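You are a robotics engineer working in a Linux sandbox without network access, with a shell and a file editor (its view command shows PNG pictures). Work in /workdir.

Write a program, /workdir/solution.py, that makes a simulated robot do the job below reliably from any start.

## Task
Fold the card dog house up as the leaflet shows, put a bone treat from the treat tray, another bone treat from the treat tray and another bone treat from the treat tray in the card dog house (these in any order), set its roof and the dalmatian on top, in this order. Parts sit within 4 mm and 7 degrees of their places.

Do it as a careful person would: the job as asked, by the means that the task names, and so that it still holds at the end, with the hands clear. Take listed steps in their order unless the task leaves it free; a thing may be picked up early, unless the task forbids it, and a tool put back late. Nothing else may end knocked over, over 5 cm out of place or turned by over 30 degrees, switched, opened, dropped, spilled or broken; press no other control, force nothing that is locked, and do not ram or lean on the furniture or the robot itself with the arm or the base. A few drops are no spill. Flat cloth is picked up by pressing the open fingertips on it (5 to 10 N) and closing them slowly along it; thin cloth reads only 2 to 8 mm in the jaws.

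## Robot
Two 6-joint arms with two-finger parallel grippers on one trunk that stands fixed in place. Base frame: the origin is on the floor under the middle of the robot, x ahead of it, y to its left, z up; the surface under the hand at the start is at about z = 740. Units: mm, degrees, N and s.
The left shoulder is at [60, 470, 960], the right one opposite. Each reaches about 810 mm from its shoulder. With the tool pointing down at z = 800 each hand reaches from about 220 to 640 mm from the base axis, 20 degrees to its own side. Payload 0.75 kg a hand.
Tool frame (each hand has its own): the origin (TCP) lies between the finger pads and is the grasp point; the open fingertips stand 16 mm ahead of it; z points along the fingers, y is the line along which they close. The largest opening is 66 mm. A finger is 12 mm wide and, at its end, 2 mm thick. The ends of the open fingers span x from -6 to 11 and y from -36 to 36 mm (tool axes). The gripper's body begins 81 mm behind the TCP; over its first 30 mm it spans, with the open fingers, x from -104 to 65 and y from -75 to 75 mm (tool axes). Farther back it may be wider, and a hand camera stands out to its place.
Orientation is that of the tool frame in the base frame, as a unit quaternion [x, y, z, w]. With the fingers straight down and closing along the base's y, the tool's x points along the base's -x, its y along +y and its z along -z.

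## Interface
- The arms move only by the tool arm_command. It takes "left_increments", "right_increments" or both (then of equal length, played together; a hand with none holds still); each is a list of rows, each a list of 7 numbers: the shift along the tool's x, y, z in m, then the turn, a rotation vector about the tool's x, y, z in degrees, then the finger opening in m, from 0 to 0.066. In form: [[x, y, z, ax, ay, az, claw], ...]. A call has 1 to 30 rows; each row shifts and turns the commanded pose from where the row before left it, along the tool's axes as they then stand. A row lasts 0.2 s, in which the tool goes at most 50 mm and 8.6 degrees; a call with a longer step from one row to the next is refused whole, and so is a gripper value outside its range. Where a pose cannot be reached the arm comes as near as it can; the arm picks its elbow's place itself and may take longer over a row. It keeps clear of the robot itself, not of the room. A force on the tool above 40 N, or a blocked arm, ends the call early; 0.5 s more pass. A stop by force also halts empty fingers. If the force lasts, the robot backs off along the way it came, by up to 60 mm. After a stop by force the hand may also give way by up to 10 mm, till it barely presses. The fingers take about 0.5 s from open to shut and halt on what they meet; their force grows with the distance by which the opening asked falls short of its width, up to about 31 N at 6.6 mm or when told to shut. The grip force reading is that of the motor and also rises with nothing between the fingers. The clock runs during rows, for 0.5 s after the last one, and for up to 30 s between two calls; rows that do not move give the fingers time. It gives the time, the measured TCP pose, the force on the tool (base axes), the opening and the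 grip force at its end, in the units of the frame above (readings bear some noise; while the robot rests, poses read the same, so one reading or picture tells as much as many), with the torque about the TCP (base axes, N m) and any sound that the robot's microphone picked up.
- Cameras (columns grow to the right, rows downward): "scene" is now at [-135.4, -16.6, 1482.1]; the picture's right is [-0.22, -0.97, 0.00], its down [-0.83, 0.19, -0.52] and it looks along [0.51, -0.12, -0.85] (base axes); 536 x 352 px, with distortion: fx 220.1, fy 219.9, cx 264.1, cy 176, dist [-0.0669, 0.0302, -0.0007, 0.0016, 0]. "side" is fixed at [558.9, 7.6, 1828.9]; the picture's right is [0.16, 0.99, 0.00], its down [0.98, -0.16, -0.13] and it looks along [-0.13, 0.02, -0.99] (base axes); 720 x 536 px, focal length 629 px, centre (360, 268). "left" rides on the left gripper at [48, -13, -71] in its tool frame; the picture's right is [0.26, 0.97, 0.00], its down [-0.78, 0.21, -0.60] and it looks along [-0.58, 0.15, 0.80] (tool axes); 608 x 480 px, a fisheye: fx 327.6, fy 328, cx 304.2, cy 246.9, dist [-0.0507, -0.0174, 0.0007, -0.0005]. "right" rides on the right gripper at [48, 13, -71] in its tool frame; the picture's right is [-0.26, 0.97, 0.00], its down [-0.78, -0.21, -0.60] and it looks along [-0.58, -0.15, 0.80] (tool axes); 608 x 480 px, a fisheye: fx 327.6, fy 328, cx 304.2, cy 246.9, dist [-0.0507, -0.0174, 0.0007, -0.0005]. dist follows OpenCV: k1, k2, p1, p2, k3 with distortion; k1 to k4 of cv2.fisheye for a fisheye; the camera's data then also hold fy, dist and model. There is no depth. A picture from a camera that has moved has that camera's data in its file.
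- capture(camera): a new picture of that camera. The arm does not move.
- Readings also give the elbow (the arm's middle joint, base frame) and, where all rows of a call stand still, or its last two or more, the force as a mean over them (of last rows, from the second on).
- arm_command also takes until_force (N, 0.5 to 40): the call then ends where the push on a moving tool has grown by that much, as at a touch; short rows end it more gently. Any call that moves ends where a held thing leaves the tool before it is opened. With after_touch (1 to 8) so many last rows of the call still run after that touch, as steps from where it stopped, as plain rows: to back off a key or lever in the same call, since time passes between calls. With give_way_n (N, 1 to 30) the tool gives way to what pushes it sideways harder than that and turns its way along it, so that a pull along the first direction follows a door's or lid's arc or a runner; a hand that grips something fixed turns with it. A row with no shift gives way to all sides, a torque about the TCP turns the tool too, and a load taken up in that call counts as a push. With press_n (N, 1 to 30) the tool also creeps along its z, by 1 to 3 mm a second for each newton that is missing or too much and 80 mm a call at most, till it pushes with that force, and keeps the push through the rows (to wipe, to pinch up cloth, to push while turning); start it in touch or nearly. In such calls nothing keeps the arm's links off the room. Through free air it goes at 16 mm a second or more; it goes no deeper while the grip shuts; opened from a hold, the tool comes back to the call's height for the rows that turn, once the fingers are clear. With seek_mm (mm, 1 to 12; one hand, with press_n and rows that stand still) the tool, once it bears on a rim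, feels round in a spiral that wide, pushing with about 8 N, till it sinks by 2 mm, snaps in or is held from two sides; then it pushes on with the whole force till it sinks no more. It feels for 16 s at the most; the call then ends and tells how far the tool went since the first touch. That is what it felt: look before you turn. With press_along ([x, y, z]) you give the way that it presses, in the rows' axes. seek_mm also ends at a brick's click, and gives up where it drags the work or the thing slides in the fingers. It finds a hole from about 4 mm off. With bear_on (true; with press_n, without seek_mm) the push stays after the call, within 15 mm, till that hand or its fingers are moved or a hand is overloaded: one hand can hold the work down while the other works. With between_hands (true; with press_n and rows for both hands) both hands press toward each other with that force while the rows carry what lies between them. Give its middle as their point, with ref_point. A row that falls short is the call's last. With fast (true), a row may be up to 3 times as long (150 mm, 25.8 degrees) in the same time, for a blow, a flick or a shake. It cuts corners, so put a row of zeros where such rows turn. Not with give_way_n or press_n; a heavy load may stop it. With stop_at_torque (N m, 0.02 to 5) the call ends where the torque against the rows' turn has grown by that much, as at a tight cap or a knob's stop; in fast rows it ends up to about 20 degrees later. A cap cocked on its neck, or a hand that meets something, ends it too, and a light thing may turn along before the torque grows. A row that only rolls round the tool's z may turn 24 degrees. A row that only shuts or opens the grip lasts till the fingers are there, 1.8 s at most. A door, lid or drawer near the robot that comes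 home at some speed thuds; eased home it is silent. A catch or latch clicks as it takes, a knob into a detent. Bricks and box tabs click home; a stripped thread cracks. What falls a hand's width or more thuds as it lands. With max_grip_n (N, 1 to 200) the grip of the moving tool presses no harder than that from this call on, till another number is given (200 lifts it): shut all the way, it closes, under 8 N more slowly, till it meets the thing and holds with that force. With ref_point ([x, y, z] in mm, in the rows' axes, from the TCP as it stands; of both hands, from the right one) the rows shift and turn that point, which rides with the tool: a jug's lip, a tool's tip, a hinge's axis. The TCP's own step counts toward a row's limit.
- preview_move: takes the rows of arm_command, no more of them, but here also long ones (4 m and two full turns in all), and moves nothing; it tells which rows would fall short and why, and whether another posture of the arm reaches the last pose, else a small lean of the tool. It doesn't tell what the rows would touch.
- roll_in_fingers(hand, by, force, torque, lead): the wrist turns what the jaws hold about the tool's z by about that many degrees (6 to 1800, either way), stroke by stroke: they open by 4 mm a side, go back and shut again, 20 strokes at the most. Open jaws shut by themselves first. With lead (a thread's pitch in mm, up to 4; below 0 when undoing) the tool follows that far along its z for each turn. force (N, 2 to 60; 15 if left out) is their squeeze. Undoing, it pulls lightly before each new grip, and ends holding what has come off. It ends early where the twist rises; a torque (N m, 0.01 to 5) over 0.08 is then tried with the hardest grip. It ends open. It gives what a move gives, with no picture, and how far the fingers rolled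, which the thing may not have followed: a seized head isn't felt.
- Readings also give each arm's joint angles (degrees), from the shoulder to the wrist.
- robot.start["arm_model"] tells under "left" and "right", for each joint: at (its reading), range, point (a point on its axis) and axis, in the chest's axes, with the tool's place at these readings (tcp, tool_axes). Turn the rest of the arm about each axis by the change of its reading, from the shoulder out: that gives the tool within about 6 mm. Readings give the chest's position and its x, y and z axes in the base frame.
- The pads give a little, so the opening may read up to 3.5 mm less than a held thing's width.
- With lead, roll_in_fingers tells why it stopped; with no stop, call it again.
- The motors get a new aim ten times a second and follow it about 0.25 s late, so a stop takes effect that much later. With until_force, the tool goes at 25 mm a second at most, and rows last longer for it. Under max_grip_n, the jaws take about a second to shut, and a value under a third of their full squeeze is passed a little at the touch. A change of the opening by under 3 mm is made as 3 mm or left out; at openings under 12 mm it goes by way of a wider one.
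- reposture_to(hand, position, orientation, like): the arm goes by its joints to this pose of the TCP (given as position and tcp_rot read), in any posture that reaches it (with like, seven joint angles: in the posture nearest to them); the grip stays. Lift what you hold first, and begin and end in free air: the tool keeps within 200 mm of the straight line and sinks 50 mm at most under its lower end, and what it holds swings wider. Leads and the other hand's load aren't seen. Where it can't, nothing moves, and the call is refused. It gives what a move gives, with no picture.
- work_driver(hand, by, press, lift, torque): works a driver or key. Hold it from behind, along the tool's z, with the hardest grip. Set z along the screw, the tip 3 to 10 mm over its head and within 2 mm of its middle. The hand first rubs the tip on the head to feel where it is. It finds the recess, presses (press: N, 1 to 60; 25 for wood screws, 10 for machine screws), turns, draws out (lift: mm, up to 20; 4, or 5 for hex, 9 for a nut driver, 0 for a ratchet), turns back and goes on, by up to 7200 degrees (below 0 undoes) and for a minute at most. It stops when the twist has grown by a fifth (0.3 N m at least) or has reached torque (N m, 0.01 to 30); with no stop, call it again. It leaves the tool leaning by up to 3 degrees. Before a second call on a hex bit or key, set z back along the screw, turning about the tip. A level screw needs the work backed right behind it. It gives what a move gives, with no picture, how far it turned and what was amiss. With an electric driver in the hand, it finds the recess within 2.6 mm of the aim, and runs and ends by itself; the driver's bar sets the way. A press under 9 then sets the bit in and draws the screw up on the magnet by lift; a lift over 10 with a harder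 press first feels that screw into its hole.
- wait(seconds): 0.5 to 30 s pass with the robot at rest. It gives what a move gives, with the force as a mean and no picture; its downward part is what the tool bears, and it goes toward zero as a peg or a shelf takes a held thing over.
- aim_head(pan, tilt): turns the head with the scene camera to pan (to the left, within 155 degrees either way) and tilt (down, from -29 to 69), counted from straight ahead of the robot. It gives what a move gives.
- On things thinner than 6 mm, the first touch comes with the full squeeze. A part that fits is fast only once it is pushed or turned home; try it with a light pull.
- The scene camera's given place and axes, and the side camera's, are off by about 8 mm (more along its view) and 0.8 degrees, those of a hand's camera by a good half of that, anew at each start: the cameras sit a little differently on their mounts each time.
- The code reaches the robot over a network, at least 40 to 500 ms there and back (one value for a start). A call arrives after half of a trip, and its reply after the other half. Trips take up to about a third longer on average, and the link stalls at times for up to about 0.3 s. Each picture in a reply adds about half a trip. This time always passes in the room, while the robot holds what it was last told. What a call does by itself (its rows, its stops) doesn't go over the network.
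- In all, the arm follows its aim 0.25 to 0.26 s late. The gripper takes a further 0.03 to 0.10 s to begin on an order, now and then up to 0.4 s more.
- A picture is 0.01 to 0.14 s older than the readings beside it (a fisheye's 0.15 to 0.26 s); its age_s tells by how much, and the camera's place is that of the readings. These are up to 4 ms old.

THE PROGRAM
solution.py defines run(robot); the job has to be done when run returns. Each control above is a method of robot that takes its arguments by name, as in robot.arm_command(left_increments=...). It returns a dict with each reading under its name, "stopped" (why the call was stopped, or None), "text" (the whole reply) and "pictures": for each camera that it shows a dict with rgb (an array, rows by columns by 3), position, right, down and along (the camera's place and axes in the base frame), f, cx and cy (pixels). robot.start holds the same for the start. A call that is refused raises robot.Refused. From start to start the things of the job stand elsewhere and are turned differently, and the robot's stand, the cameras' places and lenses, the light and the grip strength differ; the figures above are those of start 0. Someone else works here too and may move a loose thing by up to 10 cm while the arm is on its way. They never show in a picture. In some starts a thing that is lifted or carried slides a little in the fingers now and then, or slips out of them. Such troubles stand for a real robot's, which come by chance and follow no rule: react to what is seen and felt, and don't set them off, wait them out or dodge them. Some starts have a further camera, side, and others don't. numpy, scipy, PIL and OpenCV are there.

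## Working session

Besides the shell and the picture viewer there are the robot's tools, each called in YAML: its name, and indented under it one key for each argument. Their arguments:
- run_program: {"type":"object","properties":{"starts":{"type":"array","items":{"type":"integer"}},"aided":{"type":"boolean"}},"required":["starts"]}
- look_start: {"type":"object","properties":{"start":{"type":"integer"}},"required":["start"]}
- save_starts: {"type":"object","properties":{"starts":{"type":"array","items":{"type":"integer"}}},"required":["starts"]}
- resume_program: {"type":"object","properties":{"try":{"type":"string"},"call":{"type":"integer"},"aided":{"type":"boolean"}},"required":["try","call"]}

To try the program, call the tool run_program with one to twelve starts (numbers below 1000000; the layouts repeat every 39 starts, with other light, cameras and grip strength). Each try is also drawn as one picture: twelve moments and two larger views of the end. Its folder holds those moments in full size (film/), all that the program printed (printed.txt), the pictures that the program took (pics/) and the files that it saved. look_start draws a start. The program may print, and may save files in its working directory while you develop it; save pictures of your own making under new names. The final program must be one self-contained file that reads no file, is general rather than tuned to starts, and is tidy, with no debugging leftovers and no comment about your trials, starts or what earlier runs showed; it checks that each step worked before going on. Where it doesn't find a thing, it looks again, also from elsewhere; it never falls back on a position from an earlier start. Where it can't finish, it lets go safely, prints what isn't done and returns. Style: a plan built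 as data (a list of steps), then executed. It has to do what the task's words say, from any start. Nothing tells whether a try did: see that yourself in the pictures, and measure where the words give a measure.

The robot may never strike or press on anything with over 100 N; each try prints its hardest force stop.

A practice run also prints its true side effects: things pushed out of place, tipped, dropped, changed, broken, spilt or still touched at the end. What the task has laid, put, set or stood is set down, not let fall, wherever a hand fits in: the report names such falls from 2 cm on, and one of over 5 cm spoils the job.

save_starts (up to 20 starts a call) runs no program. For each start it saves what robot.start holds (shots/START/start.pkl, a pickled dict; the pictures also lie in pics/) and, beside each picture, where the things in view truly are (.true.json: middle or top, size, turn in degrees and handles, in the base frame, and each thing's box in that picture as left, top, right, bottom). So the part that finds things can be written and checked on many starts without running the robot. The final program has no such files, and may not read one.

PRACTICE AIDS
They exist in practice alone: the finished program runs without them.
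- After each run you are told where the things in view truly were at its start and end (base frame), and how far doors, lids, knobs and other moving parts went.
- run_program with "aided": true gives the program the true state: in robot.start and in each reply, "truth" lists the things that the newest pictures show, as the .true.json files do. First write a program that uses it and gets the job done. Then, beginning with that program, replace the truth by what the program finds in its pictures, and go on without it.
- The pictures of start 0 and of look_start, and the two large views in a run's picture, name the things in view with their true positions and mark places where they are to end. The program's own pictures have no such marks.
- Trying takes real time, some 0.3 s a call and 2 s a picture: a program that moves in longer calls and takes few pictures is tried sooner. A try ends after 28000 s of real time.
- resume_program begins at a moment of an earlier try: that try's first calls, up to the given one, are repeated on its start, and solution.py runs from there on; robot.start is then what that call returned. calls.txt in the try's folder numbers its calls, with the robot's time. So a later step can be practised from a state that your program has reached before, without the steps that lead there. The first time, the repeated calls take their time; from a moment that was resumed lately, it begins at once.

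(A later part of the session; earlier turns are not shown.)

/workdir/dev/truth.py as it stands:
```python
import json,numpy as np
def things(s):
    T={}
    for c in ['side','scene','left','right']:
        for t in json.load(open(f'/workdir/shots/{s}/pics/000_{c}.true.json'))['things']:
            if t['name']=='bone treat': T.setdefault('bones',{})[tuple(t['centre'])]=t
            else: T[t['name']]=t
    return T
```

```bash
cd /workdir && cat src/h_bench.py src/i_shift.py
```

```text
# ---------------------------------------------------------------- the workbench

TRAVEL = TABLE + 145
TOUCH, HARDEST_PRESS = 3.0, 26.0
DOWN = aim(-UP, [-1, 0, 0])
OTHER = {"left": "right", "right": "left"}
Load = collections.namedtuple("Load", "name origin depth least")    # where it was taken, how low it hangs, its least width


class Bench(Body):
    """The robot with what it knows of the things on the table."""

    def __init__(self, robot):
        super().__init__(robot)
        self.belief.set("head", np.zeros(6), [7, 7, 10, 0.7, 0.7, 0.7])
        self.house, self.roof, self.dog = House(self.belief), Roof(self.belief), Dog(self.belief)
        self.plan, self.clear_height, self.loads, self.free_place = None, TRAVEL, {}, None

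    def play(self, tracks, **options):
        try:
            super().play(tracks, **options)
        finally:
            lost = [self.loads.pop(hand).name for hand in list(self.loads) if self.arms[hand].width < self.loads[hand].least]
        if lost:
            raise Stopped(f"the {lost[0]} is not between the fingers")

    def view(self, name):
        return View(self.picture(name), self.arms.get(name))

    def over(self, hand, pose):
        """The pose above a given one at which the hand travels, drawn in if that is out of reach."""
        height = self.clear_height + (self.loads[hand].depth if hand in self.loads else 0)
        pose = pose.shifted(max(height - lowest(hand, pose), 0) * UP)
        inward = unit((shoulder(hand) - pose.p) * (1, 1, 0))
        return pose.shifted(1.1 * np.clip(self.arms[hand].joints_for(pose)[1] - REACH, 0, 60) * inward)

    def rise(self, *hands):
        arms = [arm for arm in map(self.arms.get, hands) if self.over(arm.hand, arm.target).p[2] > arm.target.p[2] + 5]
        if any(arm.push.any() for arm in arms):
            self.move(speed=5, **{arm.hand: Goal(arm.target.shifted(6 * UP)) for arm in arms})
        if arms:
            self.move(**{arm.hand: self.over(arm.hand, arm.target) for arm in arms})

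    def travel(self, **goals):
        self.rise(*goals)
        self.swing(**{hand: Goal(self.over(hand, goal.pose), goal.opening) for hand, goal in goals.items()})

    def park(self, *hands):
        goals = {hand: Goal(Frame([250, 400 * SIDE[hand], 1010], DOWN)) for hand in hands}
        goals = {hand: goal for hand, goal in goals.items() if np.linalg.norm(goal.pose.p - self.arms[hand].target.p) > 25}
        if goals:
            self.travel(**goals)

    def bear(self, hand, goal):
        """Sets a hand down at a goal, learns from the touch how high it truly is, and presses as the goal says."""
        arm, level = self.arms[hand], goal.pose(TIP)[2]
        for _ in range(3):
            self.move(speed=3, rest=1, **{hand: Goal(goal.pose, goal.opening, -TOUCH * UP)})
            above = arm.pose(TIP)[2] - level
            if above > 9:
                raise Stopped(f"something lies under the {hand} hand")
            self.belief.loosen(arm.blocks[1], [0, 0, 2, 0, 0, 0])
            self.belief.refine(self.belief.copy(), arm.blocks, lambda: (arm.pose(TIP)[2:] - level) / 0.4, soft=50)
            if above > -2.5:
                break
        if goal.push[2] < -TOUCH:
            self.move(rest=1, **{hand: goal})
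        if arm.force[2] > HARDEST_PRESS:
            self.move(rest=1, **{hand: Goal(goal.pose, goal.opening, goal.push * (HARDEST_PRESS / arm.force[2]) ** 2)})

    def grasp(self, hand, load, part=None, grip=None):
        """Goes down on a thing, shuts the fingers on it and lifts it."""
        above = load.origin @ Frame([0, 0, -12])
        self.move(free=True, **{hand: above})
        self.settle(hand, above, 1.2)
        self.move(speed=6, **{hand: load.origin})
        if self.arms[hand].pose.p[2] > load.origin.p[2] + 7:
            raise Stopped(f"the fingers don't get round the {load.name}")
        self.move(rest=3, **{hand: Goal(load.origin, 0)})
        self.loads[hand] = load
        if part:
            part.pinched(self.arms[hand], grip)
        self.move(speed=8, **{hand: load.origin.shifted(24 * UP)})

    def put_back(self, hand):
        origin = self.loads[hand].origin
        self.travel(**{hand: Goal(origin)})
        self.move(free=True, **{hand: origin.shifted(24 * UP)})
        self.settle(hand, origin.shifted(20 * UP))
        self.move(speed=4, **{hand: origin})
        self.let_go(hand)

    def let_go(self, hand, opening=36):
        arm = self.arms[hand]
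        if arm.push.any():
            self.move(rest=1, **{hand: Goal(arm.target)})
        self.move(rest=2, **{hand: Goal(arm.target, opening)})
        self.loads.pop(hand, None)
        self.rise(hand)

    def reachable(self, hand, poses):
        """The first of these poses that lies well inside the arm's range, or else the one that comes nearest."""
        return max(poses, key=lambda pose: min(self.arms[hand].margin(pose), 12))

    def relocate(self, view, reach, step, turns, lifts=(0,)):
        """Looks for the house around its last place; returns how well the picture bears out what was found."""
        _, guess = self.house.find(view.posed(self.belief), reach, step, turns, lifts)
        self.belief.loosen("house", [reach / 2, reach / 2, np.ptp(turns) / 4])
        fit(self.belief, view, self.house, (10, 6, 4, 3) if view.arm else (4, 3), guess)
        return self.house.borne_out(view.posed(self.belief))

    def overview(self):
        self.park(*SIDE)
        return self.view("scene").posed(self.belief)

    def survey(self):
        """Finds the house and maps the table with the head's camera."""
        self.park(*SIDE)
        for _ in range(2):
            view, before = self.view("scene"), self.belief.copy()
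            for reach, turn in ((40, 18), (130, 48), (300, 90)):
                self.belief.adopt(before)
                if self.belief.sigma("house")[0] < 2 * reach and self.relocate(view, reach, 10, np.arange(-turn, turn + 1, 6)) > 0.6:
                    self.plan = Plan(view.posed(self.belief), self.house)
                    return view.posed(self.belief)
            self.belief.adopt(before)
            self.take(self.robot.aim_head(pan=np.clip(self.house.place[1] / 12, -20, 20), tilt=58))
            self.belief.set("head", np.zeros(6), [7, 7, 10, 0.7, 0.7, 0.7])
        raise Stopped("the card house is not to be seen")

    def look(self, hand, unrest=1.0):
        """Refines the house's pose and the arm's error with a picture from the hand; returns the view."""
        view, place = self.view(hand), self.house.place
        self.belief.loosen("house", unrest * vec(2, 2, 1.2))
        self.belief.loosen("folds", unrest * 0.7 * (np.abs(self.belief["folds"]) > 5) * (not self.house.finished))
        before, doubt = self.belief.copy(), self.belief.sigma("house")[0] + self.belief.sigma(view.blocks[0])[0] * 10
        fit(self.belief, view, self.house)
        quality, direct = self.house.borne_out(view.posed(self.belief)), self.belief.copy()
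        if quality < 0.75:
            self.belief.adopt(before)
            other = self.relocate(view, 42, 6, np.arange(-12, 13, 4), (-12, 0, 12))
            if other < quality + 0.1:
                self.belief.adopt(direct)
            quality = max(quality, other)
        if quality < 0.45 or np.linalg.norm((self.house.place - place)[:2]) > 20 + 2 * doubt:
            self.belief.adopt(before)
            raise Stopped("the house is not where it was")
        return view

    def spot(self, view, part, reach=0, turn=0):
        """Refines a part's pose with a picture, searching around it if need be; says whether it was seen."""
        before, best = self.belief.copy(), (0.6, None)
        for wide in (False, True) if reach else (False,):
            guess = part.guess(view.posed(self.belief), reach, turn) if wide else None
            if wide:
                self.belief.loosen(part.name, part.stray(reach, turn))
            fit(self.belief, view, part, part.spans, guess)
            quality = part.borne_out(view.posed(self.belief))
            if quality > best[0]:
                best = (quality + 0.05, self.belief.copy())
            self.belief.adopt(before)
            if quality > 0.8:
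                break
        if best[1]:
            self.belief.adopt(best[1])
        return bool(best[1])

    def approach(self, hand, frame, hover, near=None, tolerance=0.8):
        """Takes a hand down to goals in a frame that follows the house, looking on the way."""
        self.travel(**{hand: hover.within(frame())})
        self.look(hand)
        self.move(free=True, **{hand: hover.within(frame())})
        if near:
            self.look(hand)
            if np.linalg.norm(near.pose.p - hover.pose.p) > 15:
                self.move(free=True, **{hand: near.within(frame())})
            self.settle(hand, near.within(frame()).pose, tolerance)


# ---------------------------------------------------------------- moving the house about

MAT_FRICTION = 0.3
STAND_EDGE = 205.0
SPOTS = np.stack(np.meshgrid(np.arange(304, 481, 8.0), np.arange(-120, 201, 8.0)), -1).reshape(-1, 2)


def room_to_turn(bench, spots):
    """How far the house keeps from other things while it turns on these spots."""
    return bench.plan.room(spots) - np.linalg.norm(bench.house.footprint, axis=1).max()


def best_place(bench, yaw, poses, fingers=()):
    """The place (x, y, yaw) with room for the house and for fingers beside it, where hands reach poses around it."""
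    spots = np.vstack([bench.house.place[:2], SPOTS])
    taken = np.vstack([bench.house.footprint @ rz(yaw).T, *fingers])[:, :2]
    merits = (np.minimum(bench.plan.room(spots[:, None] + taken).min(1), 20) + np.clip(room_to_turn(bench, spots), -20, 14) / 2
              + np.minimum(spots[:, 0] - bench.plan.edge - 0.62 * np.linalg.norm(taken, axis=1).max(), 0) / 2
              - np.linalg.norm(spots - (390, 15), axis=1) / 25 - np.linalg.norm(spots - spots[0], axis=1) / 15)
    best = (-np.inf, None)
    for k in np.argsort(-merits):
        if merits[k] < best[0]:
            break
        margin = min(bench.arms[hand].margin(on_table(*spots[k], 0) @ pose) for hand, pose in poses)
        best = max(best, (merits[k] + 6 * min(margin - 4, 0), k))
    return np.r_[spots[best[1]], yaw]


def ways_to(bench, goal):
    """The ways to a place (x, y, yaw): over to where there is room to turn, round either way, and on."""
    start, spots = bench.house.place, np.vstack([goal[:2], SPOTS[SPOTS[:, 0] > bench.plan.edge + 85]])
    turn = wrap(goal[2] - start[2])
    pivot = spots[np.argmax(np.minimum(room_to_turn(bench, spots), 12) - np.linalg.norm(spots - goal[:2], axis=1) / 8)]
    if abs(turn) < 15:
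        pivot = (start + goal)[:2] / 2
    for turn in [turn] if abs(turn) < 150 else [turn, turn - 360 * np.sign(turn)]:
        stops = np.array([start, [*pivot, start[2]], [*pivot, start[2] + turn], [*goal[:2], start[2] + turn]])
        counts = np.ceil(np.linalg.norm(np.diff(stops, axis=0) / (15, 15, 9), axis=1)).astype(int)
        yield np.vstack([start] + [np.linspace(a, b, count + 1)[1:] for a, b, count in zip(stops, stops[1:], counts)])


def best_way(ways, holds, merit):
    """The hold that gets farthest along one of the ways; merit(hold, place) is below zero where it can't be kept."""
    best = (0, None, None)
    for way in ways:
        for hold in holds:
            merits = list(itertools.takewhile(lambda m: m >= 0, (merit(hold, place) for place in way)))
            score = len(merits) / len(way) + 0.1 * min(merits) if len(merits) > 1 else 0
            if score > best[0]:
                best = (score, hold, way[:len(merits)])
    if best[1] is None:
        raise Stopped("the house is out of reach")
    return best[1:]


def steer(bench, goal, press=6):
    """Slides and turns the flat blank with the shut fingers of both hands pressed on it."""
    house = bench.house

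    def fingertips(hold, place):
        azimuth, radius, leans = hold
        spoke = rz(azimuth + place[2] - house.place[2]) @ vec(radius, 0, 0)
        return {hand: touch(on_table(*place).p + SIDE[hand] * spoke + UP, rx(-SIDE[hand] * lean) @ DOWN, 0)
                for hand, lean in zip(SIDE, leans)}

    def merit(hold, place):
        poses = {hand: g.pose for hand, g in fingertips(hold, place).items()}
        margin = min(bench.arms[hand].margin(pose) for hand, pose in poses.items())
        if margin < 3 or min(pose.p[0] for pose in poses.values()) < max(STAND_EDGE + 30, bench.plan.edge + 5):
            return -1
        balls = [hand_balls(hand, pose, 0) for hand, pose in poses.items()]
        apart = gap_between(*balls)
        clear = min(map(bench.plan.gap, balls))
        return -1 if apart < 22 else min(margin / 20, 1) / 4 + np.clip(clear / 50 + 0.5, 0, 1) - sum(hold[2]) / 1000 + 0.1

    holds = itertools.product(range(30, 151, 10), (98, 84), ((6, 4), (6, 20), (20, 4), (20, 20), (6, 32)))
    hold, way = best_way(ways_to(bench, goal), list(holds), merit)
    bench.travel(**fingertips(hold, house.place))
    for hand in SIDE:
        bench.look(hand)
    way += np.linspace(house.place - way[0], np.zeros(3), len(way))
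    stages = [fingertips(hold, place) for place in way]
    bench.move(free=True, **{hand: g.shifted(8 * UP) for hand, g in stages[0].items()})
    bench.move(speed=4, rest=1, **{hand: Goal(g.pose, 0, -press * UP) for hand, g in stages[0].items()})
    track = {hand: [Goal(b[hand].pose, 0, press * (MAT_FRICTION * unit(b[hand].pose.p - a[hand].pose.p) - UP))
                    for a, b in zip(stages, stages[1:])] for hand in SIDE}
    try:
        bench.move(speed=8, rest=2, **track)
        short = {hand: (goals[-1].pose(TIP) - bench.arms[hand].pose(TIP)) * (1, 1, 0) for hand, goals in track.items()}
        if 5 < max(map(np.linalg.norm, short.values())) < 30:
            bench.move(speed=4, rest=2, **{hand: track[hand][-1].shifted(short[hand]) for hand in SIDE})
    finally:
        left, right = (arm.pose(TIP) for arm in bench.arms.values())
        yaw = way[0][2] + atan2(*(left - right)[1::-1]) - hold[0]
        house.put(on_table(*(left + right)[:2] / 2, yaw), [10, 10, 8])
    bench.move(rest=1, **{hand: Goal(Frame(arm.pose.p, arm.target.R).shifted(4 * UP)) for hand, arm in bench.arms.items()})


def carry(bench, goal):
    """Slides and turns the house, holding it by the peak of a standing gable."""
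    house = bench.house

    def grip(hold):
        _, end, flip, lean = hold
        axes = aim([sin(lean), -end * cos(lean), 0], [flip, 0, 0])
        return house.pose.inv() @ house.panel("gable", end) @ Frame(vec(0, end * (GABLE_APEX - 14), 0), axes)

    def merit(hold, place):
        margin = bench.arms[hold[0]].margin(on_table(*place) @ grips[hold])
        return -1 if margin < 4 else min(margin / 20, 1) / 2 + 0.5 - abs(hold[3]) / 50

    standing = [end for end in ENDS if house.fold("gable", end) > 60]
    free = [hand for hand in SIDE if hand not in bench.loads]
    grips = {hold: grip(hold) for hold in itertools.product(free, standing, ENDS, (0, -20, 20))}
    hold, way = best_way(ways_to(bench, goal), list(grips), merit)
    hand, arm = hold[0], bench.arms[hold[0]]
    bench.park(OTHER[hand])
    bench.travel(**{hand: Goal(house.pose @ grips[hold], 40)})
    bench.look(hand)
    way += np.linspace(house.place - way[0], np.zeros(3), len(way))
    held = grip(hold)
    bench.move(free=True, **{hand: house.pose @ held})
    bench.move(rest=2, **{hand: Goal(arm.target, 0)})
    poses = [(on_table(*place) @ held).shifted(3 * UP) for place in way]
    try:
        bench.move(speed=15, rest=1, **{hand: poses + [poses[-1].shifted(-3 * UP)]})
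    finally:
        house.put(arm.pose @ held.inv(), [6, 6, 4])
    bench.let_go(hand, 40)


def bring(bench, choose, tolerance=(14, 14, 5)):
    """Takes the house to the place (x, y, yaw) that choose() names after each survey."""
    for _ in range(7):
        bench.survey()
        goal = choose()
        miss = goal - bench.house.place
        if np.all(np.abs([*miss[:2], wrap(miss[2])]) < tolerance):
            return
        (carry if max(bench.house.fold("gable", end) for end in ENDS) > 60 else steer)(bench, goal)
    raise Stopped("the house can't be brought into place")
```

```bash
cd /workdir && cat src/j_fold.py src/z_plan.py
```

```text
# ---------------------------------------------------------------- folding
# The left hand folds while the right one holds the card. Goals are given in a flap's frame:
# the house's frame turned so that its y points out along that flap, toward the left hand.

FLAP_TURN = {("gable", 1): 0, ("gable", -1): 180, ("outer", 1): -90, ("outer", -1): 90}
FLAP_YAW = {"gable": 10, "outer": 0}
FLAP_REACH = {"gable": GABLE_APEX, "outer": WALL_END}
GABLE_NIP, WALL_NIP = 6.0, 3.0
GABLE_UPRIGHT, EAR_SQUARE = 83.0, 72.0
WALL_CHAIN = ("outer", "top", "inner")


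def leaning(lean, yaw=0):
    return rz(yaw) @ rx(-lean) @ DOWN


HOLD_POINT = vec(-112, -18, 2.5)
FLAT_HOLDS = [touch(HOLD_POINT, rx(aside) @ ry(-back) @ rz(yaw) @ DOWN, 10)
              for yaw, back, aside in ((-30, 20, 0), (-30, 10, 0), (-60, 10, 10), (-90, 0, 10))]


def gable_hold(x):
    return Goal(Frame([x, -38, 68], aim([0, sin(30), -cos(30)], [0, 1, 0])), 36)


def gable_stroke(angle, radius=None, out=0, up=0, nip=0, down=0):
    """The outer fingertip on the gable's sloping edge, and later behind its face, with the gable at this angle."""
    def at(angles, values):
        return np.interp(angle, angles, values)
    radius, yaw = radius or at([40, 75], [96.4, 84]), at([0, 40, 90], [-34, -28, 0])
    point = vec(at([60, 100], [10, 0]), GABLE_HINGE + radius * cos(angle) + at([40, 90], [0, 1]) * sin(angle),
                radius * sin(angle) + at([30, 90], [-1, 1]) * abs(cos(angle)))
    push = nip * unit(HOLD_POINT - point) - down * UP
    return touch(point + out * rz(yaw)[:, 1] + up * UP, leaning(at([0, 30, 70], [5, 18, 36]), yaw), at([100, 135], [50, 24]), 1, push)


def ear_stroke(end, angle):
    """The shut fingers behind the ear of the gable at this end of the flap's x, with the ear at this angle."""
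    point = vec(end * GABLE_HINGE, EAR_HINGE - 7, 22) + rz(end * angle) @ vec(12 * end, 36, 0)
    return touch(point, aim([0, -sin(25), -cos(25)], [0, -1, 0]), 0)


def wall_stroke(y, z, lean, opening=60, finger=1, nip=0, down=0):
    return touch([0, y, z], leaning(lean), opening, finger, [0, -nip, -down])


def inner_face(outer, bend, depth):
    """A point (y, z) just off the inner wall's back, this far from its hinge."""
    def along(angle):
        return vec(cos(angle), sin(angle))
    return (vec(WALL_HINGE, 0) + (TOP_HINGE - WALL_HINGE) * along(outer) + (INNER_HINGE - TOP_HINGE) * along(outer + bend / 2)
            + depth * along(outer + bend) + 2 * along(outer + bend - 90))


WALL_BACK = inner_face(90, 70, 18)


def wall_straddle(opening):
    return wall_stroke(WALL_BACK[0] - 14, WALL_BACK[1], 0, opening, -1)


def wall_pinch(z, opening):
    return wall_stroke(WALL_HINGE + 1.5, z, 0, opening)


FOLDING_POSES = [(hand, Frame(R=rz(FLAP_YAW[kind])) @ goal.pose) for kind, hand, goals in (
    ("gable", "right", [FLAT_HOLDS[1]]),
    ("gable", "left", [gable_stroke(angle) for angle in (0, 90, 158)]),
    ("outer", "right", [gable_hold(GABLE_HINGE)]),
    ("outer", "left", [wall_pinch(5, 36), wall_stroke(WALL_END, 0, 5), wall_stroke(150, 45, 40)]),
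    ("outer", "left", [ear_stroke(end, angle) for end in ENDS for angle in (-30, 150)])) for goal in goals]


def present(bench, flap):
    """Turns a flap toward the left hand; returns the function that gives the flap's frame."""
    kind, yaw = flap[0], FLAP_YAW[flap[0]] - FLAP_TURN[flap]
    fingers = [rz(FLAP_YAW[kind]) @ vec(x, FLAP_REACH[kind] + 14, 0) for x in (-8, 8)]
    bring(bench, lambda: best_place(bench, yaw, FOLDING_POSES, fingers))
    return lambda: bench.house.pose @ Frame(R=rz(FLAP_TURN[flap]))


def stroke(bench, frame, goals, **pace):
    """Moves the left hand while the right one leans against its push."""
    holder, goals = bench.arms["right"], [goal.within(frame) for goal in goals]
    holding = [Goal(holder.target, None, holder.push[2] * UP - 0.5 * goal.push * (1, 1, 0)) for goal in goals]
    bench.move(left=goals, right=holding, **pace)


def inspect(bench, frame, goal, hinges, choices):
    """Measures some folds with a picture from the left hand."""
    house = bench.house
    bench.travel(left=goal.within(frame()))
    view = bench.view("left")
    house.measure(view.posed(bench.belief), hinges, choices)
    house.set_folds({hinge: house.fold(*hinge) for hinge in hinges}, 10)
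    bench.belief.loosen("house", [5, 5, 3])
    fit(bench.belief, view, house)
    house.measure(view.posed(bench.belief), hinges, choices)
    if house.borne_out(view.posed(bench.belief)) < 0.6:
        bench.relocate(view, 42, 6, np.arange(-16, 17, 4))
        house.measure(view.posed(bench.belief), hinges, choices)
    return [house.fold(*hinge) for hinge in hinges]


def hold_flat(bench, frame):
    margins = [min(bench.arms["right"].margin(frame() @ hold.pose), 8) for hold in FLAT_HOLDS]
    hold = FLAT_HOLDS[np.argmax(margins)]
    bench.approach("right", frame, hold.shifted(18 * UP), hold.shifted(7 * UP), 1.5)
    bench.bear("right", Goal(hold.pose, None, -12 * UP).within(frame()))


def came_up(camera, frame, radius):
    """Whether the mat shows where a flap lay, this far out."""
    patch = frame([(x, radius + y, 0) for x in range(-30, 31, 6) for y in range(-15, 16, 6)])
    return camera.read("mat", patch).sum() > camera.read("card", patch).sum()


def lift_gable(bench, frame, hinge):
    """Lifts a flat gable by its edge until the fingertip is behind it."""
    for _ in range(6):
        bench.approach("left", frame, gable_stroke(0, out=7, up=18), gable_stroke(0, out=4, up=7))
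        bench.bear("left", gable_stroke(0, out=3).within(frame()))
        way = [gable_stroke(a, nip=GABLE_NIP * np.interp(a, [25, 55], [1, 0])) for a in (0.6, 1.2, 1.8, 2.4, 3, *range(6, 61, 6))]
        stroke(bench, frame(), [gable_stroke(0, nip=GABLE_NIP, down=2)] * 3 + way, speed=3.5)
        camera = bench.view("left").posed(bench.belief)
        if came_up(camera, frame(), 119):
            return
        bench.house.measure(camera, [hinge], np.arange(0, 32, 2))
    raise Stopped("the gable doesn't come up")


def inspect_gable(bench, frame, end):
    angle, = inspect(bench, frame, touch([30, 85, 190], leaning(8), 66), [("gable", end)], np.arange(0, 125, 1.5))
    bench.house.set_folds({("ear", sx, end): -13 * min(angle / 90, 1) ** 3 for sx in ENDS}, 6)
    return angle


def mind_gable(bench, end):
    """Finds how far a gable stands after a stroke that was cut short."""
    inspect_gable(bench, present(bench, ("gable", end)), end)


def raise_gable(bench, end):
    """Bends a gable over so far that it springs back to upright."""
    house, hinge, bend = bench.house, ("gable", end), 153
    if house.fold(*hinge) > GABLE_UPRIGHT:
        return
    frame = present(bench, hinge)
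    hold_flat(bench, frame)
    for _ in range(5):
        first = house.fold(*hinge) - 14
        if first < 10:
            lift_gable(bench, frame, hinge)
            first = 60
        else:
            bench.approach("left", frame, gable_stroke(first, 130))
            bench.move(speed=15, left=gable_stroke(first, 88).within(frame()))
        over = [gable_stroke(a, np.interp(a, [40, 75], [88, 84])).within(frame()) for a in np.linspace(first, bend, 14)]
        bench.move(speed=7, left=over[1:])
        bench.wait(14)
        back = [gable_stroke(a) for a in np.linspace(bend, 74, 8)] + [gable_stroke(74, 125)]
        bench.move(speed=9, left=[goal.within(frame()) for goal in back])
        angle = inspect_gable(bench, frame, end)
        if angle > GABLE_UPRIGHT:
            return bench.rise("right")
        if angle > 65:
            bend = min(bend + (90 - angle) * 1.3, 166)
    raise Stopped("the gable doesn't stay up")


def hold_gable(bench, frame, end):
    goal = gable_hold(end * GABLE_HINGE)
    bench.approach("right", frame, goal.shifted(35 * UP), goal, 1.2)
    pose = bench.arms["right"].target
    bench.move(rest=2, right=Goal(pose, 0))
    bench.move(rest=1, right=Goal(pose, 0, -10 * UP))


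def fold_ear(bench, frame, side, end):
    """Bends one ear in so far that it springs back to square, while the right hand holds its gable."""
    hinge, bend = ("ear", side, -side * end), 145
    for _ in range(4):
        if bench.house.fold(*hinge) > EAR_SQUARE:
            return
        hold_gable(bench, frame, end)
        first = bench.house.fold(*hinge) - 20
        bench.approach("left", frame, ear_stroke(end, first))
        bench.move(speed=5, left=[ear_stroke(end, a).within(frame()) for a in np.linspace(first, bend, 18)])
        bench.wait(10)
        bench.move(speed=7, left=[ear_stroke(end, a).within(frame()) for a in np.linspace(bend, 62, 9)])
        bench.rise("left")
        bench.let_go("right")
        overview = touch([0, 95, 150], aim([0, -sin(10), -cos(10)], [0, -1, 0]), 66)
        angle, = inspect(bench, frame, overview, [hinge], np.arange(-20, 140, 2))
        if angle > 55:
            bend = min(bend + 85 - angle, 162)
    if bench.house.fold(*hinge) <= EAR_SQUARE:
        raise Stopped("an ear doesn't stay in")


def fold_ears(bench, side):
    frame = present(bench, ("outer", side))
    for end in (1, -1):
        fold_ear(bench, frame, side, end)


def lift_wall(bench, frame):
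    """Lifts a wall by the edge of its inner panel until the outer fingertip is under it."""
    length = WALL_END - INNER_HINGE
    for _ in range(6):
        bench.approach("left", frame, wall_stroke(WALL_END - 10, 17, 5), wall_stroke(WALL_END + 3.5, 6, 5))
        bench.bear("left", wall_stroke(WALL_END + 2.5, -1, 5).within(frame()))
        way = [wall_stroke(WALL_END, -1, 5, nip=WALL_NIP, down=1)] * 2 + [wall_stroke(WALL_END - 0.5, z, 5, nip=WALL_NIP) for z in (0, 1, 2)]
        way += [wall_stroke(INNER_HINGE + (length - 0.8) * cos(a), length * sin(a), np.interp(a, [0, 40], [5, 25]),
                            nip=WALL_NIP * np.interp(a, [15, 40], [1, 0.2])) for a in np.linspace(4, 45, 9)]
        way += [wall_stroke(*inner_face(*state), lean) for *state, lean in ((8, 50, 45, 32), (20, 50, 38, 38), (32, 50, 33, 40), (44, 52, 31, 40))]
        stroke(bench, frame(), way, speed=5)
        if came_up(bench.view("left").posed(bench.belief), frame(), 150):
            return
        bench.rise("left")
    raise Stopped("the wall doesn't come up")


def squeeze(bench, goals, **pace):
    """Moves the left hand on through goals even where the card gives way between its fingers."""
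    for goal in goals:
        try:
            bench.move(left=goal, **pace)
        except Stopped as stop:
            if "left the tool" not in str(stop):
                raise
            bench.move(left=goal[-1], **pace)


def roll_wall(bench, frame):
    """Stands the lifted wall up and rolls its inner panel over the ears, until the fingers straddle it."""
    states = ((58, 45, 30), (72, 42, 29), (82, 44, 27), (88, 52, 24), (90, 62, 21))
    way = [wall_stroke(*inner_face(*state), 40) for state in states]
    way += [wall_stroke(*WALL_BACK, 40, opening) for opening in np.linspace(60, 14, 10)]
    way += [wall_stroke(*WALL_BACK, lean, 14) for lean in np.linspace(36, 0, 10)]
    way += [wall_straddle(opening) for opening in np.linspace(14, 54, 11)]
    bench.move(speed=4.5, left=[goal.within(frame) for goal in way])


def shut_wall(bench, frame):
    """Pushes the inner panel down and pinches the wall shut at its foot; says whether it did shut."""
    way = [wall_stroke(WALL_BACK[0] - 12, 39, 0, opening, -1) for opening in np.linspace(54, 37, 6)]
    bench.move(speed=4.5, rest=1, left=[goal.within(frame) for goal in way + [wall_pinch(20, 36), wall_pinch(4, 36)]])
    closing = [[Goal(wall_pinch(4, max(opening, 7)).pose, opening).within(frame) for opening in part]
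               for part in (range(32, 7, -4), (0,))]
    squeeze(bench, closing, speed=3, rest=3)
    width = bench.arms["left"].width
    bench.let_go("left", max(width + 18, 24))
    return width < 12


def seat_wall(bench, frame):
    """Presses on the wall's top, over its two tabs."""
    press = touch([0, 66.5, 53], aim(-UP, [0, -1, 0]), 50)
    bench.approach("left", frame, press.shifted(19 * UP), press.shifted(7 * UP))
    bench.move(speed=2, rest=4, left=[Goal(press.pose, None, -force * UP).within(frame()) for force in (3, 9)])
    bench.rise("left")


def mind_wall(bench, side):
    """Finds how a wall stands after a stroke that was cut short."""
    shapes = [(outer, bend / 2, bend / 2) for outer in range(0, 91, 6) for bend in range(0, 181, 10)]
    overview = touch([30, 95, 190], leaning(8), 66)
    inspect(bench, present(bench, ("outer", side)), overview, [(part, side) for part in WALL_CHAIN], shapes)


def fold_wall(bench, side):
    """Raises a wall, rolls it over the ears and presses its two tabs home."""
    house, frame = bench.house, present(bench, ("outer", side))
    hold_gable(bench, frame, -1)
    if house.fold("outer", side) < 70:
        bench.clicks = 0
        lift_wall(bench, frame)
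        roll_wall(bench, frame())
    else:
        bench.approach("left", frame, wall_straddle(54).shifted(10 * UP))
    shut = shut_wall(bench, frame())
    house.set_folds({(part, side): 90 for part in WALL_CHAIN}, 1.5)
    house.set_folds({("ear", side, end): 90 for end in ENDS}, 0.5)
    if not shut:
        raise Stopped("the wall doesn't shut")
    seat_wall(bench, frame)
    bench.let_go("right")
    if bench.clicks < 2:
        raise Stopped("the wall's tabs didn't click")


# ---------------------------------------------------------------- the plan

def get_ready(bench):
    """Finds where the hands' cameras sit, and the blank."""
    bench.swing(**{hand: Goal(arm.target, 66) for hand, arm in bench.arms.items()})
    for hand, arm in bench.arms.items():
        arm.mount, _ = find_mount(bench.picture(hand), hand, arm.width)
    bench.take(bench.robot.aim_head(pan=0, tilt=54))
    bench.survey()
    yaw = wrap(bench.house.place[2] - FLAP_YAW["gable"], 180) + FLAP_YAW["gable"]
    bench.house.put(on_table(*bench.house.place[:2], yaw), [12, 12, 2])


Step = collections.namedtuple("Step", "title action details recover", defaults=((), None))
STEPS = [
    Step("find the flat house", get_ready),
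    Step("raise the first gable", raise_gable, (1,), lambda bench: mind_gable(bench, 1)),
    Step("raise the second gable", raise_gable, (-1,), lambda bench: mind_gable(bench, -1)),
    Step("fold the ears of one side in", fold_ears, (1,)),
    Step("fold the ears of the other side in", fold_ears, (-1,)),
    Step("raise one wall and lock it over its ears", fold_wall, (-1,), lambda bench: mind_wall(bench, -1)),
    Step("raise the other wall and lock it over its ears", fold_wall, (1,), lambda bench: mind_wall(bench, 1)),
    Step("set the house between the hands and find its door", find_door),
    Step("put the first treat in", put_treat, (1,), set_house),
    Step("put the second treat in", put_treat, (2,), set_house),
    Step("put the third treat in", put_treat, (3,), set_house),
    Step("set the roof on", put_roof, (), mind_house),
    Step("set the dalmatian on top", put_dog, (), follow_roof),
]
ATTEMPTS = 5


def draw_back(bench, keep_loads=True):
    """Takes both hands clear of the work."""
    for hand, arm in bench.arms.items():
        try:
            if hand not in bench.loads:
                bench.let_go(hand, max(arm.width + 14, 24))
            elif keep_loads:
                bench.rise(hand)
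            else:
                bench.put_back(hand)
        except (Stopped, bench.robot.Refused) as stop:
            print(f"Drawing the {hand} hand back: {stop}")


def carry_out(bench, step):
    for attempt in range(ATTEMPTS):
        try:
            if attempt and step.recover:
                step.recover(bench)
            step.action(bench, *step.details)
            return True
        except (Stopped, bench.robot.Refused) as stop:
            print(f"Trying to {step.title}: {stop}")
            draw_back(bench)
    return False


def run(robot):
    bench = Bench(robot)
    for number, step in enumerate(STEPS):
        if not carry_out(bench, step):
            draw_back(bench, keep_loads=False)
            print("Not done: " + "; ".join(step.title for step in STEPS[number:]))
            return
    bench.park(*SIDE)
    print("All steps are done.")
```

```bash
cd /workdir && cat src/g_parts.py; cat dev/harness.py dev/mk.sh dev/lib.py
```

```text
# ---------------------------------------------------------------- the loose parts

def blobs(camera, material, level, centre, reach, cell):
    """Patches of a material on a level: their poses (x along the patch), lengths and widths, the largest first."""
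    axis = np.arange(-reach, reach + 1, cell)
    points = np.stack([*np.meshgrid(centre[0] + axis, centre[1] + axis), np.full((len(axis),) * 2, level)], -1)
    count, labels, stats, _ = cv2.connectedComponentsWithStats((camera.read(material, points) > 0.5).astype(np.uint8))
    found = []
    for label in 1 + np.argsort(-stats[1:count, cv2.CC_STAT_AREA]):
        patch = points[labels == label]
        if len(patch) * cell ** 2 > 300:
            spread, axes = np.linalg.eigh(np.cov(patch[:, :2].T))
            found.append((Frame(patch.mean(0), rz(atan2(axes[1, 1], axes[0, 1]))), *np.sqrt(12 * spread[::-1])))
    return found


class Part:
    """A thing that stands in the room or rides in a hand."""

    def __init__(self, belief):
        self.belief = belief
        self.put(Frame(), np.ones(6))

    def put(self, pose, sigma):
        self.arm, self.base = None, pose
        self.belief.set(self.name, np.zeros(6), sigma)

    def pinched(self, arm, grip):
        """From now on the part lies flat between the fingers that were sent to this pose in its frame."""
        off = (self.pose @ grip).inv() @ arm.pose
        self.arm, self.base = arm, (grip @ Frame(off.p * (1, 0, 1), ry(rotvec(off.R)[1]))).inv()
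        self.belief.set(self.name, np.zeros(6), [2, 0.3, 2, 0.5, 3, 0.5])

    def released(self):
        self.put(self.pose, [2, 2, 2, 2, 2, 2])

    def stray(self, reach, turn):
        """The spread of the pose after a slide in the fingers or a shift on the table."""
        return vec(reach / 2, 0, reach / 2, 0, turn / 2, 0) if self.arm else vec(reach / 2, reach / 2, 3, 3, 3, turn / 2)

    @property
    def blocks(self):
        return [self.name] + (self.arm.blocks if self.arm else [])

    @property
    def in_hand(self):
        return Frame().nudged(self.belief[self.name]) @ self.base

    @property
    def pose(self):
        return self.arm.pose @ self.in_hand if self.arm else self.base.nudged(self.belief[self.name])

    def hand_for(self, pose):
        return pose @ self.in_hand.inv()


ROOF_SLOPE, ROOF_SPAN, ROOF_END = 33.9, 99.0, 60.7


def roof_edges():
    """Points on the rim of the roof's red faces: place, tangent, outward direction and the face's normal."""
    rows = []
    for s in ENDS:
        down, normal = vec(s * cos(ROOF_SLOPE), 0, -sin(ROOF_SLOPE)), vec(s * sin(ROOF_SLOPE), 0, cos(ROOF_SLOPE))
        along = vec(0, 1, 0)
        rows += [(ROOF_SPAN * down + y * along, along, down, normal) for y in np.linspace(-55, 55, 20)]
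        rows += [(u * down + e * ROOF_END * along, down, e * along, normal) for e in ENDS for u in np.linspace(5, 92, 18)]
    return np.array(rows).transpose(1, 0, 2)


class Roof(Part):
    """Its origin is on the middle of the ridge, which runs along y."""

    name, spans = "roof", (16, 10, 6, 4, 3)
    corners = box_corners(80, 60, 0) - np.abs(box_corners(55, 0, 0))[:, ::-1]
    rim, tangent, out, normal = roof_edges()

    def facing(self, pose, eye):
        return np.sum(unit(pose.inv()(eye) - self.rim) * self.normal, 1) > 0.15

    def match(self, camera, span):
        pose = self.pose
        uv, n = camera.across(pose(self.rim), self.tangent @ pose.R.T, self.out @ pose.R.T)
        steps, lines = scan(uv, n, span)
        beyond = lines + 2.5 * n[:, None]
        lit = np.maximum(sample(camera.layer("mat"), beyond), sample(camera.layer("red"), beyond) > 60)
        offset, strength = summit(-slope(camera.layer("warmth"), lines) * sample(camera.layer("roof"), lines - 3 * n[:, None]) * lit, steps)
        good = (strength > 7) & self.facing(pose, camera.pose.p) & camera.shows(pose(self.rim))
        return lambda: self.pose(self.rim[good]), (uv + n * offset[:, None])[good], n[good]

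    def judge(self, camera, margin):
        def score(R, places):
            seen = self.facing(Frame(self.pose.p, R), camera.pose.p)
            inside, outside = ((self.rim + d * self.out)[seen] @ R.T + places for d in (-margin, margin))
            return (camera.read("roof", inside) * (1 - camera.read("roof", outside))).sum(1) / (seen.sum() + 1)
        return score

    def guess(self, camera, reach, turn):
        step = max(reach / 8, 3)
        return search(self.pose, self.judge(camera, step + 2), reach, step, np.arange(-turn, turn + 1, 5))[1]

    def borne_out(self, camera):
        inside, outside = (self.pose((self.rim + d * self.out)[self.facing(self.pose, camera.pose.p)]) for d in (-3, 3))
        red, beyond = camera.read("roof", inside), camera.read("roof", outside)
        other = np.max([camera.read(name, inside) for name in ("mat", "card", "brown", "pale")], 0)
        return np.sum(red * (1 - beyond)) / (np.sum(np.maximum(red, other)) + 10)


def upright(points):
    return np.array([(x, 0, z) for x, z in points], float)


class Dog(Part):
    """A flat card in its x-z plane, with the head toward x; its origin is in its middle."""

    name, spans = "dog", (4, 3, 2)
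    corners = box_corners(30, 0, 40)
    spots = upright([(-18.4, 9), (-12.4, 10.4), (-4.6, 9.2), (2.4, 11.4), (-24.4, 4.4), (-11.2, 4.4), (1.8, 4.4), (8.4, 6.8),
                     (-18, 1), (-4.8, 2.2), (8.6, 0.2), (14.2, 1.8), (-23.8, -2.8), (-9.6, -3), (-2.2, -3.4), (-16, -6.2),
                     (4.2, -5.6), (12.2, 39), (12.8, 26.4)])
    colours = {"pale": upright([*itertools.product(range(-22, 15, 7), (-12, -7, 0, 7)), *itertools.product((7, 18), (24, 31, 36))]),
               "mat": upright((x, -34) for x in range(-26, 27, 4)),
               "roof": upright([(9, 15), (12, 14), (14, 13), (14, 11), (17, 14), (19, 15)])}
    ground = np.array([(x, y, -50) for x in range(-36, 37, 12) for y in (-16, 16)], float)

    def face(self, camera, points):
        """The points on the face that the camera sees."""
        return points + vec(0, np.sign(self.pose.inv()(camera.pose.p)[1]) * CARD / 2, 0)

    def match(self, camera, span):
        spots = self.face(camera, self.spots)
        steps = np.arange(-min(span, 4), min(span, 4) + 0.1, 0.25)
        pixels = camera.project(self.pose(spots))[:, None] + np.stack(np.meshgrid(steps, steps), -1).reshape(-1, 2)
        darkness = sample(camera.layer("spots"), pixels)
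        seen = pixels[np.arange(len(spots)), darkness.argmax(1)]
        good = (darkness.max(1) > 0.12) & (np.abs(seen - pixels.mean(1)).max(1) < steps[-1])
        return lambda: self.pose(np.repeat(spots[good], 2, 0)), np.repeat(seen[good], 2, 0), np.tile(np.eye(2), (good.sum(), 1))

    def by_colour(self, camera, R, places):
        return sum(camera.read(name, points @ R.T + places).mean(1) for name, points in self.colours.items())

    def on_board(self, camera, centre):
        """Its likeliest pose among all that stand upright on a board with this middle."""
        def judge(R, places):
            busy = camera.read("contrast", self.colours["pale"] @ R.T + places).mean(1)
            wood = camera.read("wood", self.ground @ R.T + places).mean(1)
            return (self.by_colour(camera, R, places) + busy) * np.minimum(wood / 0.6, 1)
        return search(Frame(centre), judge, 130, 4, np.arange(-180, 180, 8))[1]

    def guess(self, camera, reach, turn):
        def judge(R, places):
            spots = np.clip(camera.read("spots", self.spots @ R.T + places), -0.2, 0.3).mean(1)
            return spots + self.by_colour(camera, R, places) / 12
        edgewise = self.pose.p[2] > TABLE + 120 or self.arm
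        plane = self.pose.R[:, [2, 0, 1]] if edgewise else np.eye(3)
        return search(self.pose, judge, reach, 1, np.arange(-turn, turn + 1, 3), plane=plane)[1]

    def borne_out(self, camera):
        return np.mean(camera.read("spots", self.pose(self.face(camera, self.spots))) > 0.12)


# ================= development harness (not part of the final program)
import pickle,base64,zlib,time,traceback,io
np.set_printoptions(precision=1, suppress=True, linewidth=220)
NAMES={('gable',-1):'front gable',('gable',1):'back gable',('ear',-1,-1):'left front ear',('ear',-1,1):'left back ear',('ear',1,-1):'right front ear',('ear',1,1):'right back ear',
 ('outer',-1):'left outer wall',('top',-1):'left wall top',('inner',-1):'left inner wall',('outer',1):'right outer wall',('top',1):'right wall top',('inner',1):'right inner wall'}
_frc=open('forces.txt','w'); _out=open('trace.txt','w'); _print=print; _log=open('log.pkl','wb')
def trace(*a): _print(*a,file=_out); _out.flush()
def print(*a): _print(*a); trace('>>',*a)
class Spy:
    def __init__(s,r,n=0): s.r=r; s.start=r.start; s.n=n; s.truth={}; s.see(r.start); s.Refused=r.Refused
    def see(s,out):
        s.now=out.get('truth') or []
        for t in s.now: s.truth[t['name']]=t
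    def __getattr__(s,k):
        f=getattr(s.r,k)
        def g(**kw):
            out=f(**kw); s.n+=1; s.clock=out.get('clock')
            if k=='capture': s.pic=out['pictures'][kw['camera']]; s.see(out)
            if k!='capture' and BENCH[0]:
                fn=[f.name for f in traceback.extract_stack() if f.name not in('g','play','move','swing','<lambda>')][-2:]
                _print('#%d'%s.n,'/'.join(fn),*['%s F%s |%.0f| p%s q%s w%.1f'%(h[0],np.round(out[h+'_ft_force']),np.linalg.norm(out[h+'_ft_force']),np.round(out[h+'_position']),np.round(np.delete(out[h+'_joint angles'],2)),out[h+'_gripper_width']) for h in SIDE],file=_frc); _frc.flush()
            if out.get('heard'): trace('   #%d heard'%s.n,out['heard'])
            if out.get('stopped'): trace('   #%d stopped'%s.n,out['stopped'])
            return out
        return g
def plain(o):
    if isinstance(o,np.ndarray) or o is None or isinstance(o,(int,float,str,np.generic)): return o
    if isinstance(o,Load): return {'__load':[plain(x) for x in o]}
    if isinstance(o,(list,tuple)): return type(o)(plain(x) for x in o)
    if isinstance(o,dict): return {k:plain(v) for k,v in o.items()}
    if isinstance(o,Arm): return {'__arm':o.hand}
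    if isinstance(o,Belief): return {'__belief':1}
    return {'__cls':type(o).__name__,'d':plain(o.__dict__)}
def unplain(o,b):
    if isinstance(o,(list,tuple)): return type(o)(unplain(x,b) for x in o)
    if not isinstance(o,dict): return o
    if '__load' in o: return Load(*unplain(o['__load'],b))
    if '__arm' in o: return b.arms[o['__arm']]
    if '__belief' in o: return b.belief
    if '__cls' in o:
        c=globals()[o['__cls']]; x=c.__new__(c); x.__dict__.update(unplain(o['d'],b)); return x
    return {k:unplain(v,b) for k,v in o.items()}
def dump(b):
    return dict(n=b.robot.n,belief=(b.belief.x.copy(),b.belief.P.copy(),dict(b.belief.index)),arms={h:plain(a.__dict__) for h,a in b.arms.items()},
      rest=plain({k:v for k,v in b.__dict__.items() if k not in('robot','reply','belief','arms','plan')}))
def restore(b,st):
    b.belief.x,b.belief.P,index=st['belief']; extra={k:v for k,v in b.belief.index.items() if k not in index}; b.belief.index=index
    for k,v in extra.items(): b.belief.set(k,np.zeros(len(v)),np.ones(len(v)))
    for h,d in st['arms'].items(): b.arms[h].__dict__.update(unplain(d,b))
    b.__dict__.update(unplain(st['rest'],b))
def mark(b,name):
    open('%s.state'%name,'w').write(base64.b64encode(zlib.compress(pickle.dumps(dump(b)))).decode()); trace('MARK',name,b.robot.n)
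def true_house(b):
    T={t['name']:t for t in b.robot.now}; t=T.get('card dog house') or b.robot.truth.get('card dog house')
    if not t: return ''
    f=-1 if abs(wrap(t['yaw']-b.house.place[2]))>90 else 1
    e=b.house.place-[*t['centre'][:2],t['yaw']]; e[2]=wrap(e[2],180); out=[]
    for hn in HINGES:
        u=T.get('card dog house '+NAMES[(hn[0],*[f*x for x in hn[1:]])])
        if u and max(abs(u['now']),abs(b.house.fold(*hn)))>1.5 and not(abs(u['now']-90)<2.5 and abs(b.house.fold(*hn)-90)<2.5) and not (u['now']<-8 and abs(u['now']-b.house.fold(*hn))<6):
            out.append(hn[0][0]+''.join('+' if x>0 else '-' for x in hn[1:])+' %.0f/%.0f'%(b.house.fold(*hn),u['now']))
    return 'err %s %s'%(e,' '.join(out))+(' TILT %d'%t['tilt'] if t['tilt']>1 else '')
def tell(b,h,tag='',F=None):
    F=F or b.house.pose; a=b.arms[h]
    trace('   #%d'%b.robot.n,tag,h[0],'tip',F.inv()(a.pose(TIP)),'err',(a.pose(TIP)-a.target(TIP))@F.R,'F',(a.force@F.R).round(),'w',a.width)
BENCH=[None]
def after(owner,name,report):
    f=getattr(owner,name) if isinstance(owner,type) else owner[name]
    def g(*a,**k):
        r=f(*a,**k); report(BENCH[0],r,*a,**k); return r
    setattr(owner,name,g) if isinstance(owner,type) else owner.__setitem__(name,g)
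def _pic(b,r,s,name):
    pic=dict(b.robot.pic); pic['rgb']=cv2.imencode('.png',np.asarray(pic['rgb']))[1]
    st=dump(b); st.update(cam=name,pic=pic,truth=b.robot.now,tag=[f.name for f in traceback.extract_stack() if f.name not in('g','_pic','view','picture')][-3:])
    pickle.dump(st,_log); _log.flush()
after(Body,'picture',_pic)
after(Bench,'survey',lambda b,r,*a:trace(' #%d survey'%b.robot.n,b.house.place,'q%.2f'%b.house.borne_out(r),'room %.0f edge %.0f'%(b.plan.room(b.house.place[None])[0],b.plan.edge),true_house(b)))
after(Bench,'look',lambda b,r,s,h,*a:trace('  #%d look'%b.robot.n,h[0],'q%.2f'%b.house.borne_out(r.posed(b.belief)),true_house(b)) if VERBOSE or b.house.borne_out(r.posed(b.belief))<.75 else 0)
after(House,'measure',lambda b,r,s,c,hinges,ch:trace('  #%d measure'%b.robot.n,hinges[0],'%.1f'%r,np.array([s.fold(*h) for h in hinges]),true_house(b)))
after(globals(),'best_way',lambda b,r,*a:trace('  way',r[0],r[1][0],r[1][-1]))
def true_part(b,part):
    t={t['name']:t for t in b.robot.now}.get({'roof':'red dog house roof','dog':'stamped dalmatian'}[part.name]); P=part.pose
    rel=(on_table(*b.house.place)).inv()@P; out='rel %s %s'%(rel.p,rotvec(rel.R)); h=b.robot.truth.get('card dog house')
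    if t and h:
        c=vec(*t['centre'])+(21*UP if part.name=='roof' else 0); out+=' true %s yaw %d tilt %d'%(on_table(*h['centre'][:2],h['yaw']).inv()(c),wrap(t['yaw']-h['yaw']),t['tilt'])
    return out
after(Bench,'spot',lambda b,r,s,v,part,*a:trace('  #%d spot'%b.robot.n,v.arm.hand[0],part.name,r,'q%.2f'%part.borne_out(v.posed(b.belief)),true_part(b,part)))
after(globals(),'look_inside',lambda b,r,*a:trace('  #%d inside %.2f'%(b.robot.n,r[0]),r[1].pose(TIP),[site(b).inv()(t['centre']).round().tolist() for t in b.robot.now if t['name']=='bone treat']))
def _bear(s,hand,goal,f=Bench.bear):
    a=s.arms[hand]; z=lambda q=a.q.copy():a.true_pose(q)(TIP); z0=z(); f(s,hand,goal)
    trace('  #%d bear'%s.robot.n,hand[0],'corr',z()-z0,'F',a.force.round(),'push',a.push[2].round(1))
Bench.bear=_bear
after(Bench,'grasp',lambda b,r,s,h,*a:trace('  #%d took'%b.robot.n,h,b.arms[h].width))
after(globals(),'lower_dog',lambda b,r,s,a:trace('  #%d lowered'%b.robot.n,a,r,(dog_seat(b).inv()@b.dog.pose).p,'lag',b.arms['right'].pose.p-b.arms['right'].target.p))
VERBOSE=0; LAST=99; FIRST=0
_carry_out=carry_out
def carry_out(b,step):
    title=step.title; k=[s[0] for s in STEPS].index(title)
    if k<FIRST or k>LAST: return True
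    mark(b,'s%d'%k); t=time.time(); r=_carry_out(b,step)
    trace('STEP',k,title,r,'calls',b.robot.n,'clock',b.robot.clock,'real %.0f'%(time.time()-t)); return r
_init=Bench.__init__
def _init2(b,robot):
    st=pickle.loads(zlib.decompress(base64.b64decode(STATE))) if STATE else None
    _init(b,Spy(robot,st['n'] if st else 0)); BENCH[0]=b
    if st: restore(b,st)
Bench.__init__=_init2
_run=run
def run(robot):
    try: _run(robot)
    except Exception: print(traceback.format_exc()[-900:])
    mark(BENCH[0],'end')
#!/bin/bash
# mk.sh [-s state] [-c code] files...
cd /workdir; S=""; C=""
if [ "$1" = "-s" ]; then S=$(cat $2); N=$(basename $2 .state); case $N in s[0-9]*) C="FIRST=${N#s}";; esac; shift 2; fi
if [ "$1" = "-c" ]; then C="$C
$2"; shift 2; fi
(cat src/[a-z]_*.py; echo "STATE='$S'"; cat dev/harness.py "$@"; echo "$C") > solution.py; python3 -m py_compile solution.py
import sys,glob,pickle,json,os,time
_src=''.join(open(f).read() for f in sorted(glob.glob('/workdir/src/[a-z]_*.py')))
exec(compile(_src,'src','exec'))
_h=open('/workdir/dev/harness.py').read()
exec(_h[_h.index('def plain'):_h.index('def mark')])
np.set_printoptions(precision=1, suppress=True, linewidth=200)
sys.path.insert(0,'/workdir/dev')
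from truth import things
def start(s): return pickle.load(open(f'/workdir/shots/{s}/start.pkl','rb'))
def log(run):
    f=open(sorted(glob.glob(f'/workdir/runs/{run}*'),key=len)[0]+'/log.pkl','rb'); L={}
    while True:
        try: l=pickle.load(f)
        except EOFError: return L
        L[l['n']]=l
def pic(l): p=dict(l['pic']); p['rgb']=cv2.imdecode(p['rgb'],1); return p
class Dummy:
    def __init__(s,st): s.start=st
_S0=None
def bench_at(l):
    global _S0
    _S0=_S0 or start(0)
    b=Bench(Dummy(_S0)); st=copy.deepcopy({k:l[k] for k in('belief','arms','rest')}); restore(b,st)
    return b,View(Camera(pic(l)),b.arms.get(l['cam']))
def show(ims,cols,out='/workdir/v/a.png',sc=1):
    ims=[cv2.resize(np.ascontiguousarray(i[...,::-1]),None,fx=sc,fy=sc,interpolation=cv2.INTER_AREA if sc<1 else cv2.INTER_CUBIC) for i in ims]
    H=max(i.shape[0] for i in ims);W=max(i.shape[1] for i in ims)
    ims=[cv2.copyMakeBorder(i,0,H-i.shape[0],0,W-i.shape[1],0) for i in ims]
    while len(ims)%cols: ims.append(ims[0]*0)
    cv2.imwrite(out,np.vstack([np.hstack(ims[i:i+cols]) for i in range(0,len(ims),cols)]))
```

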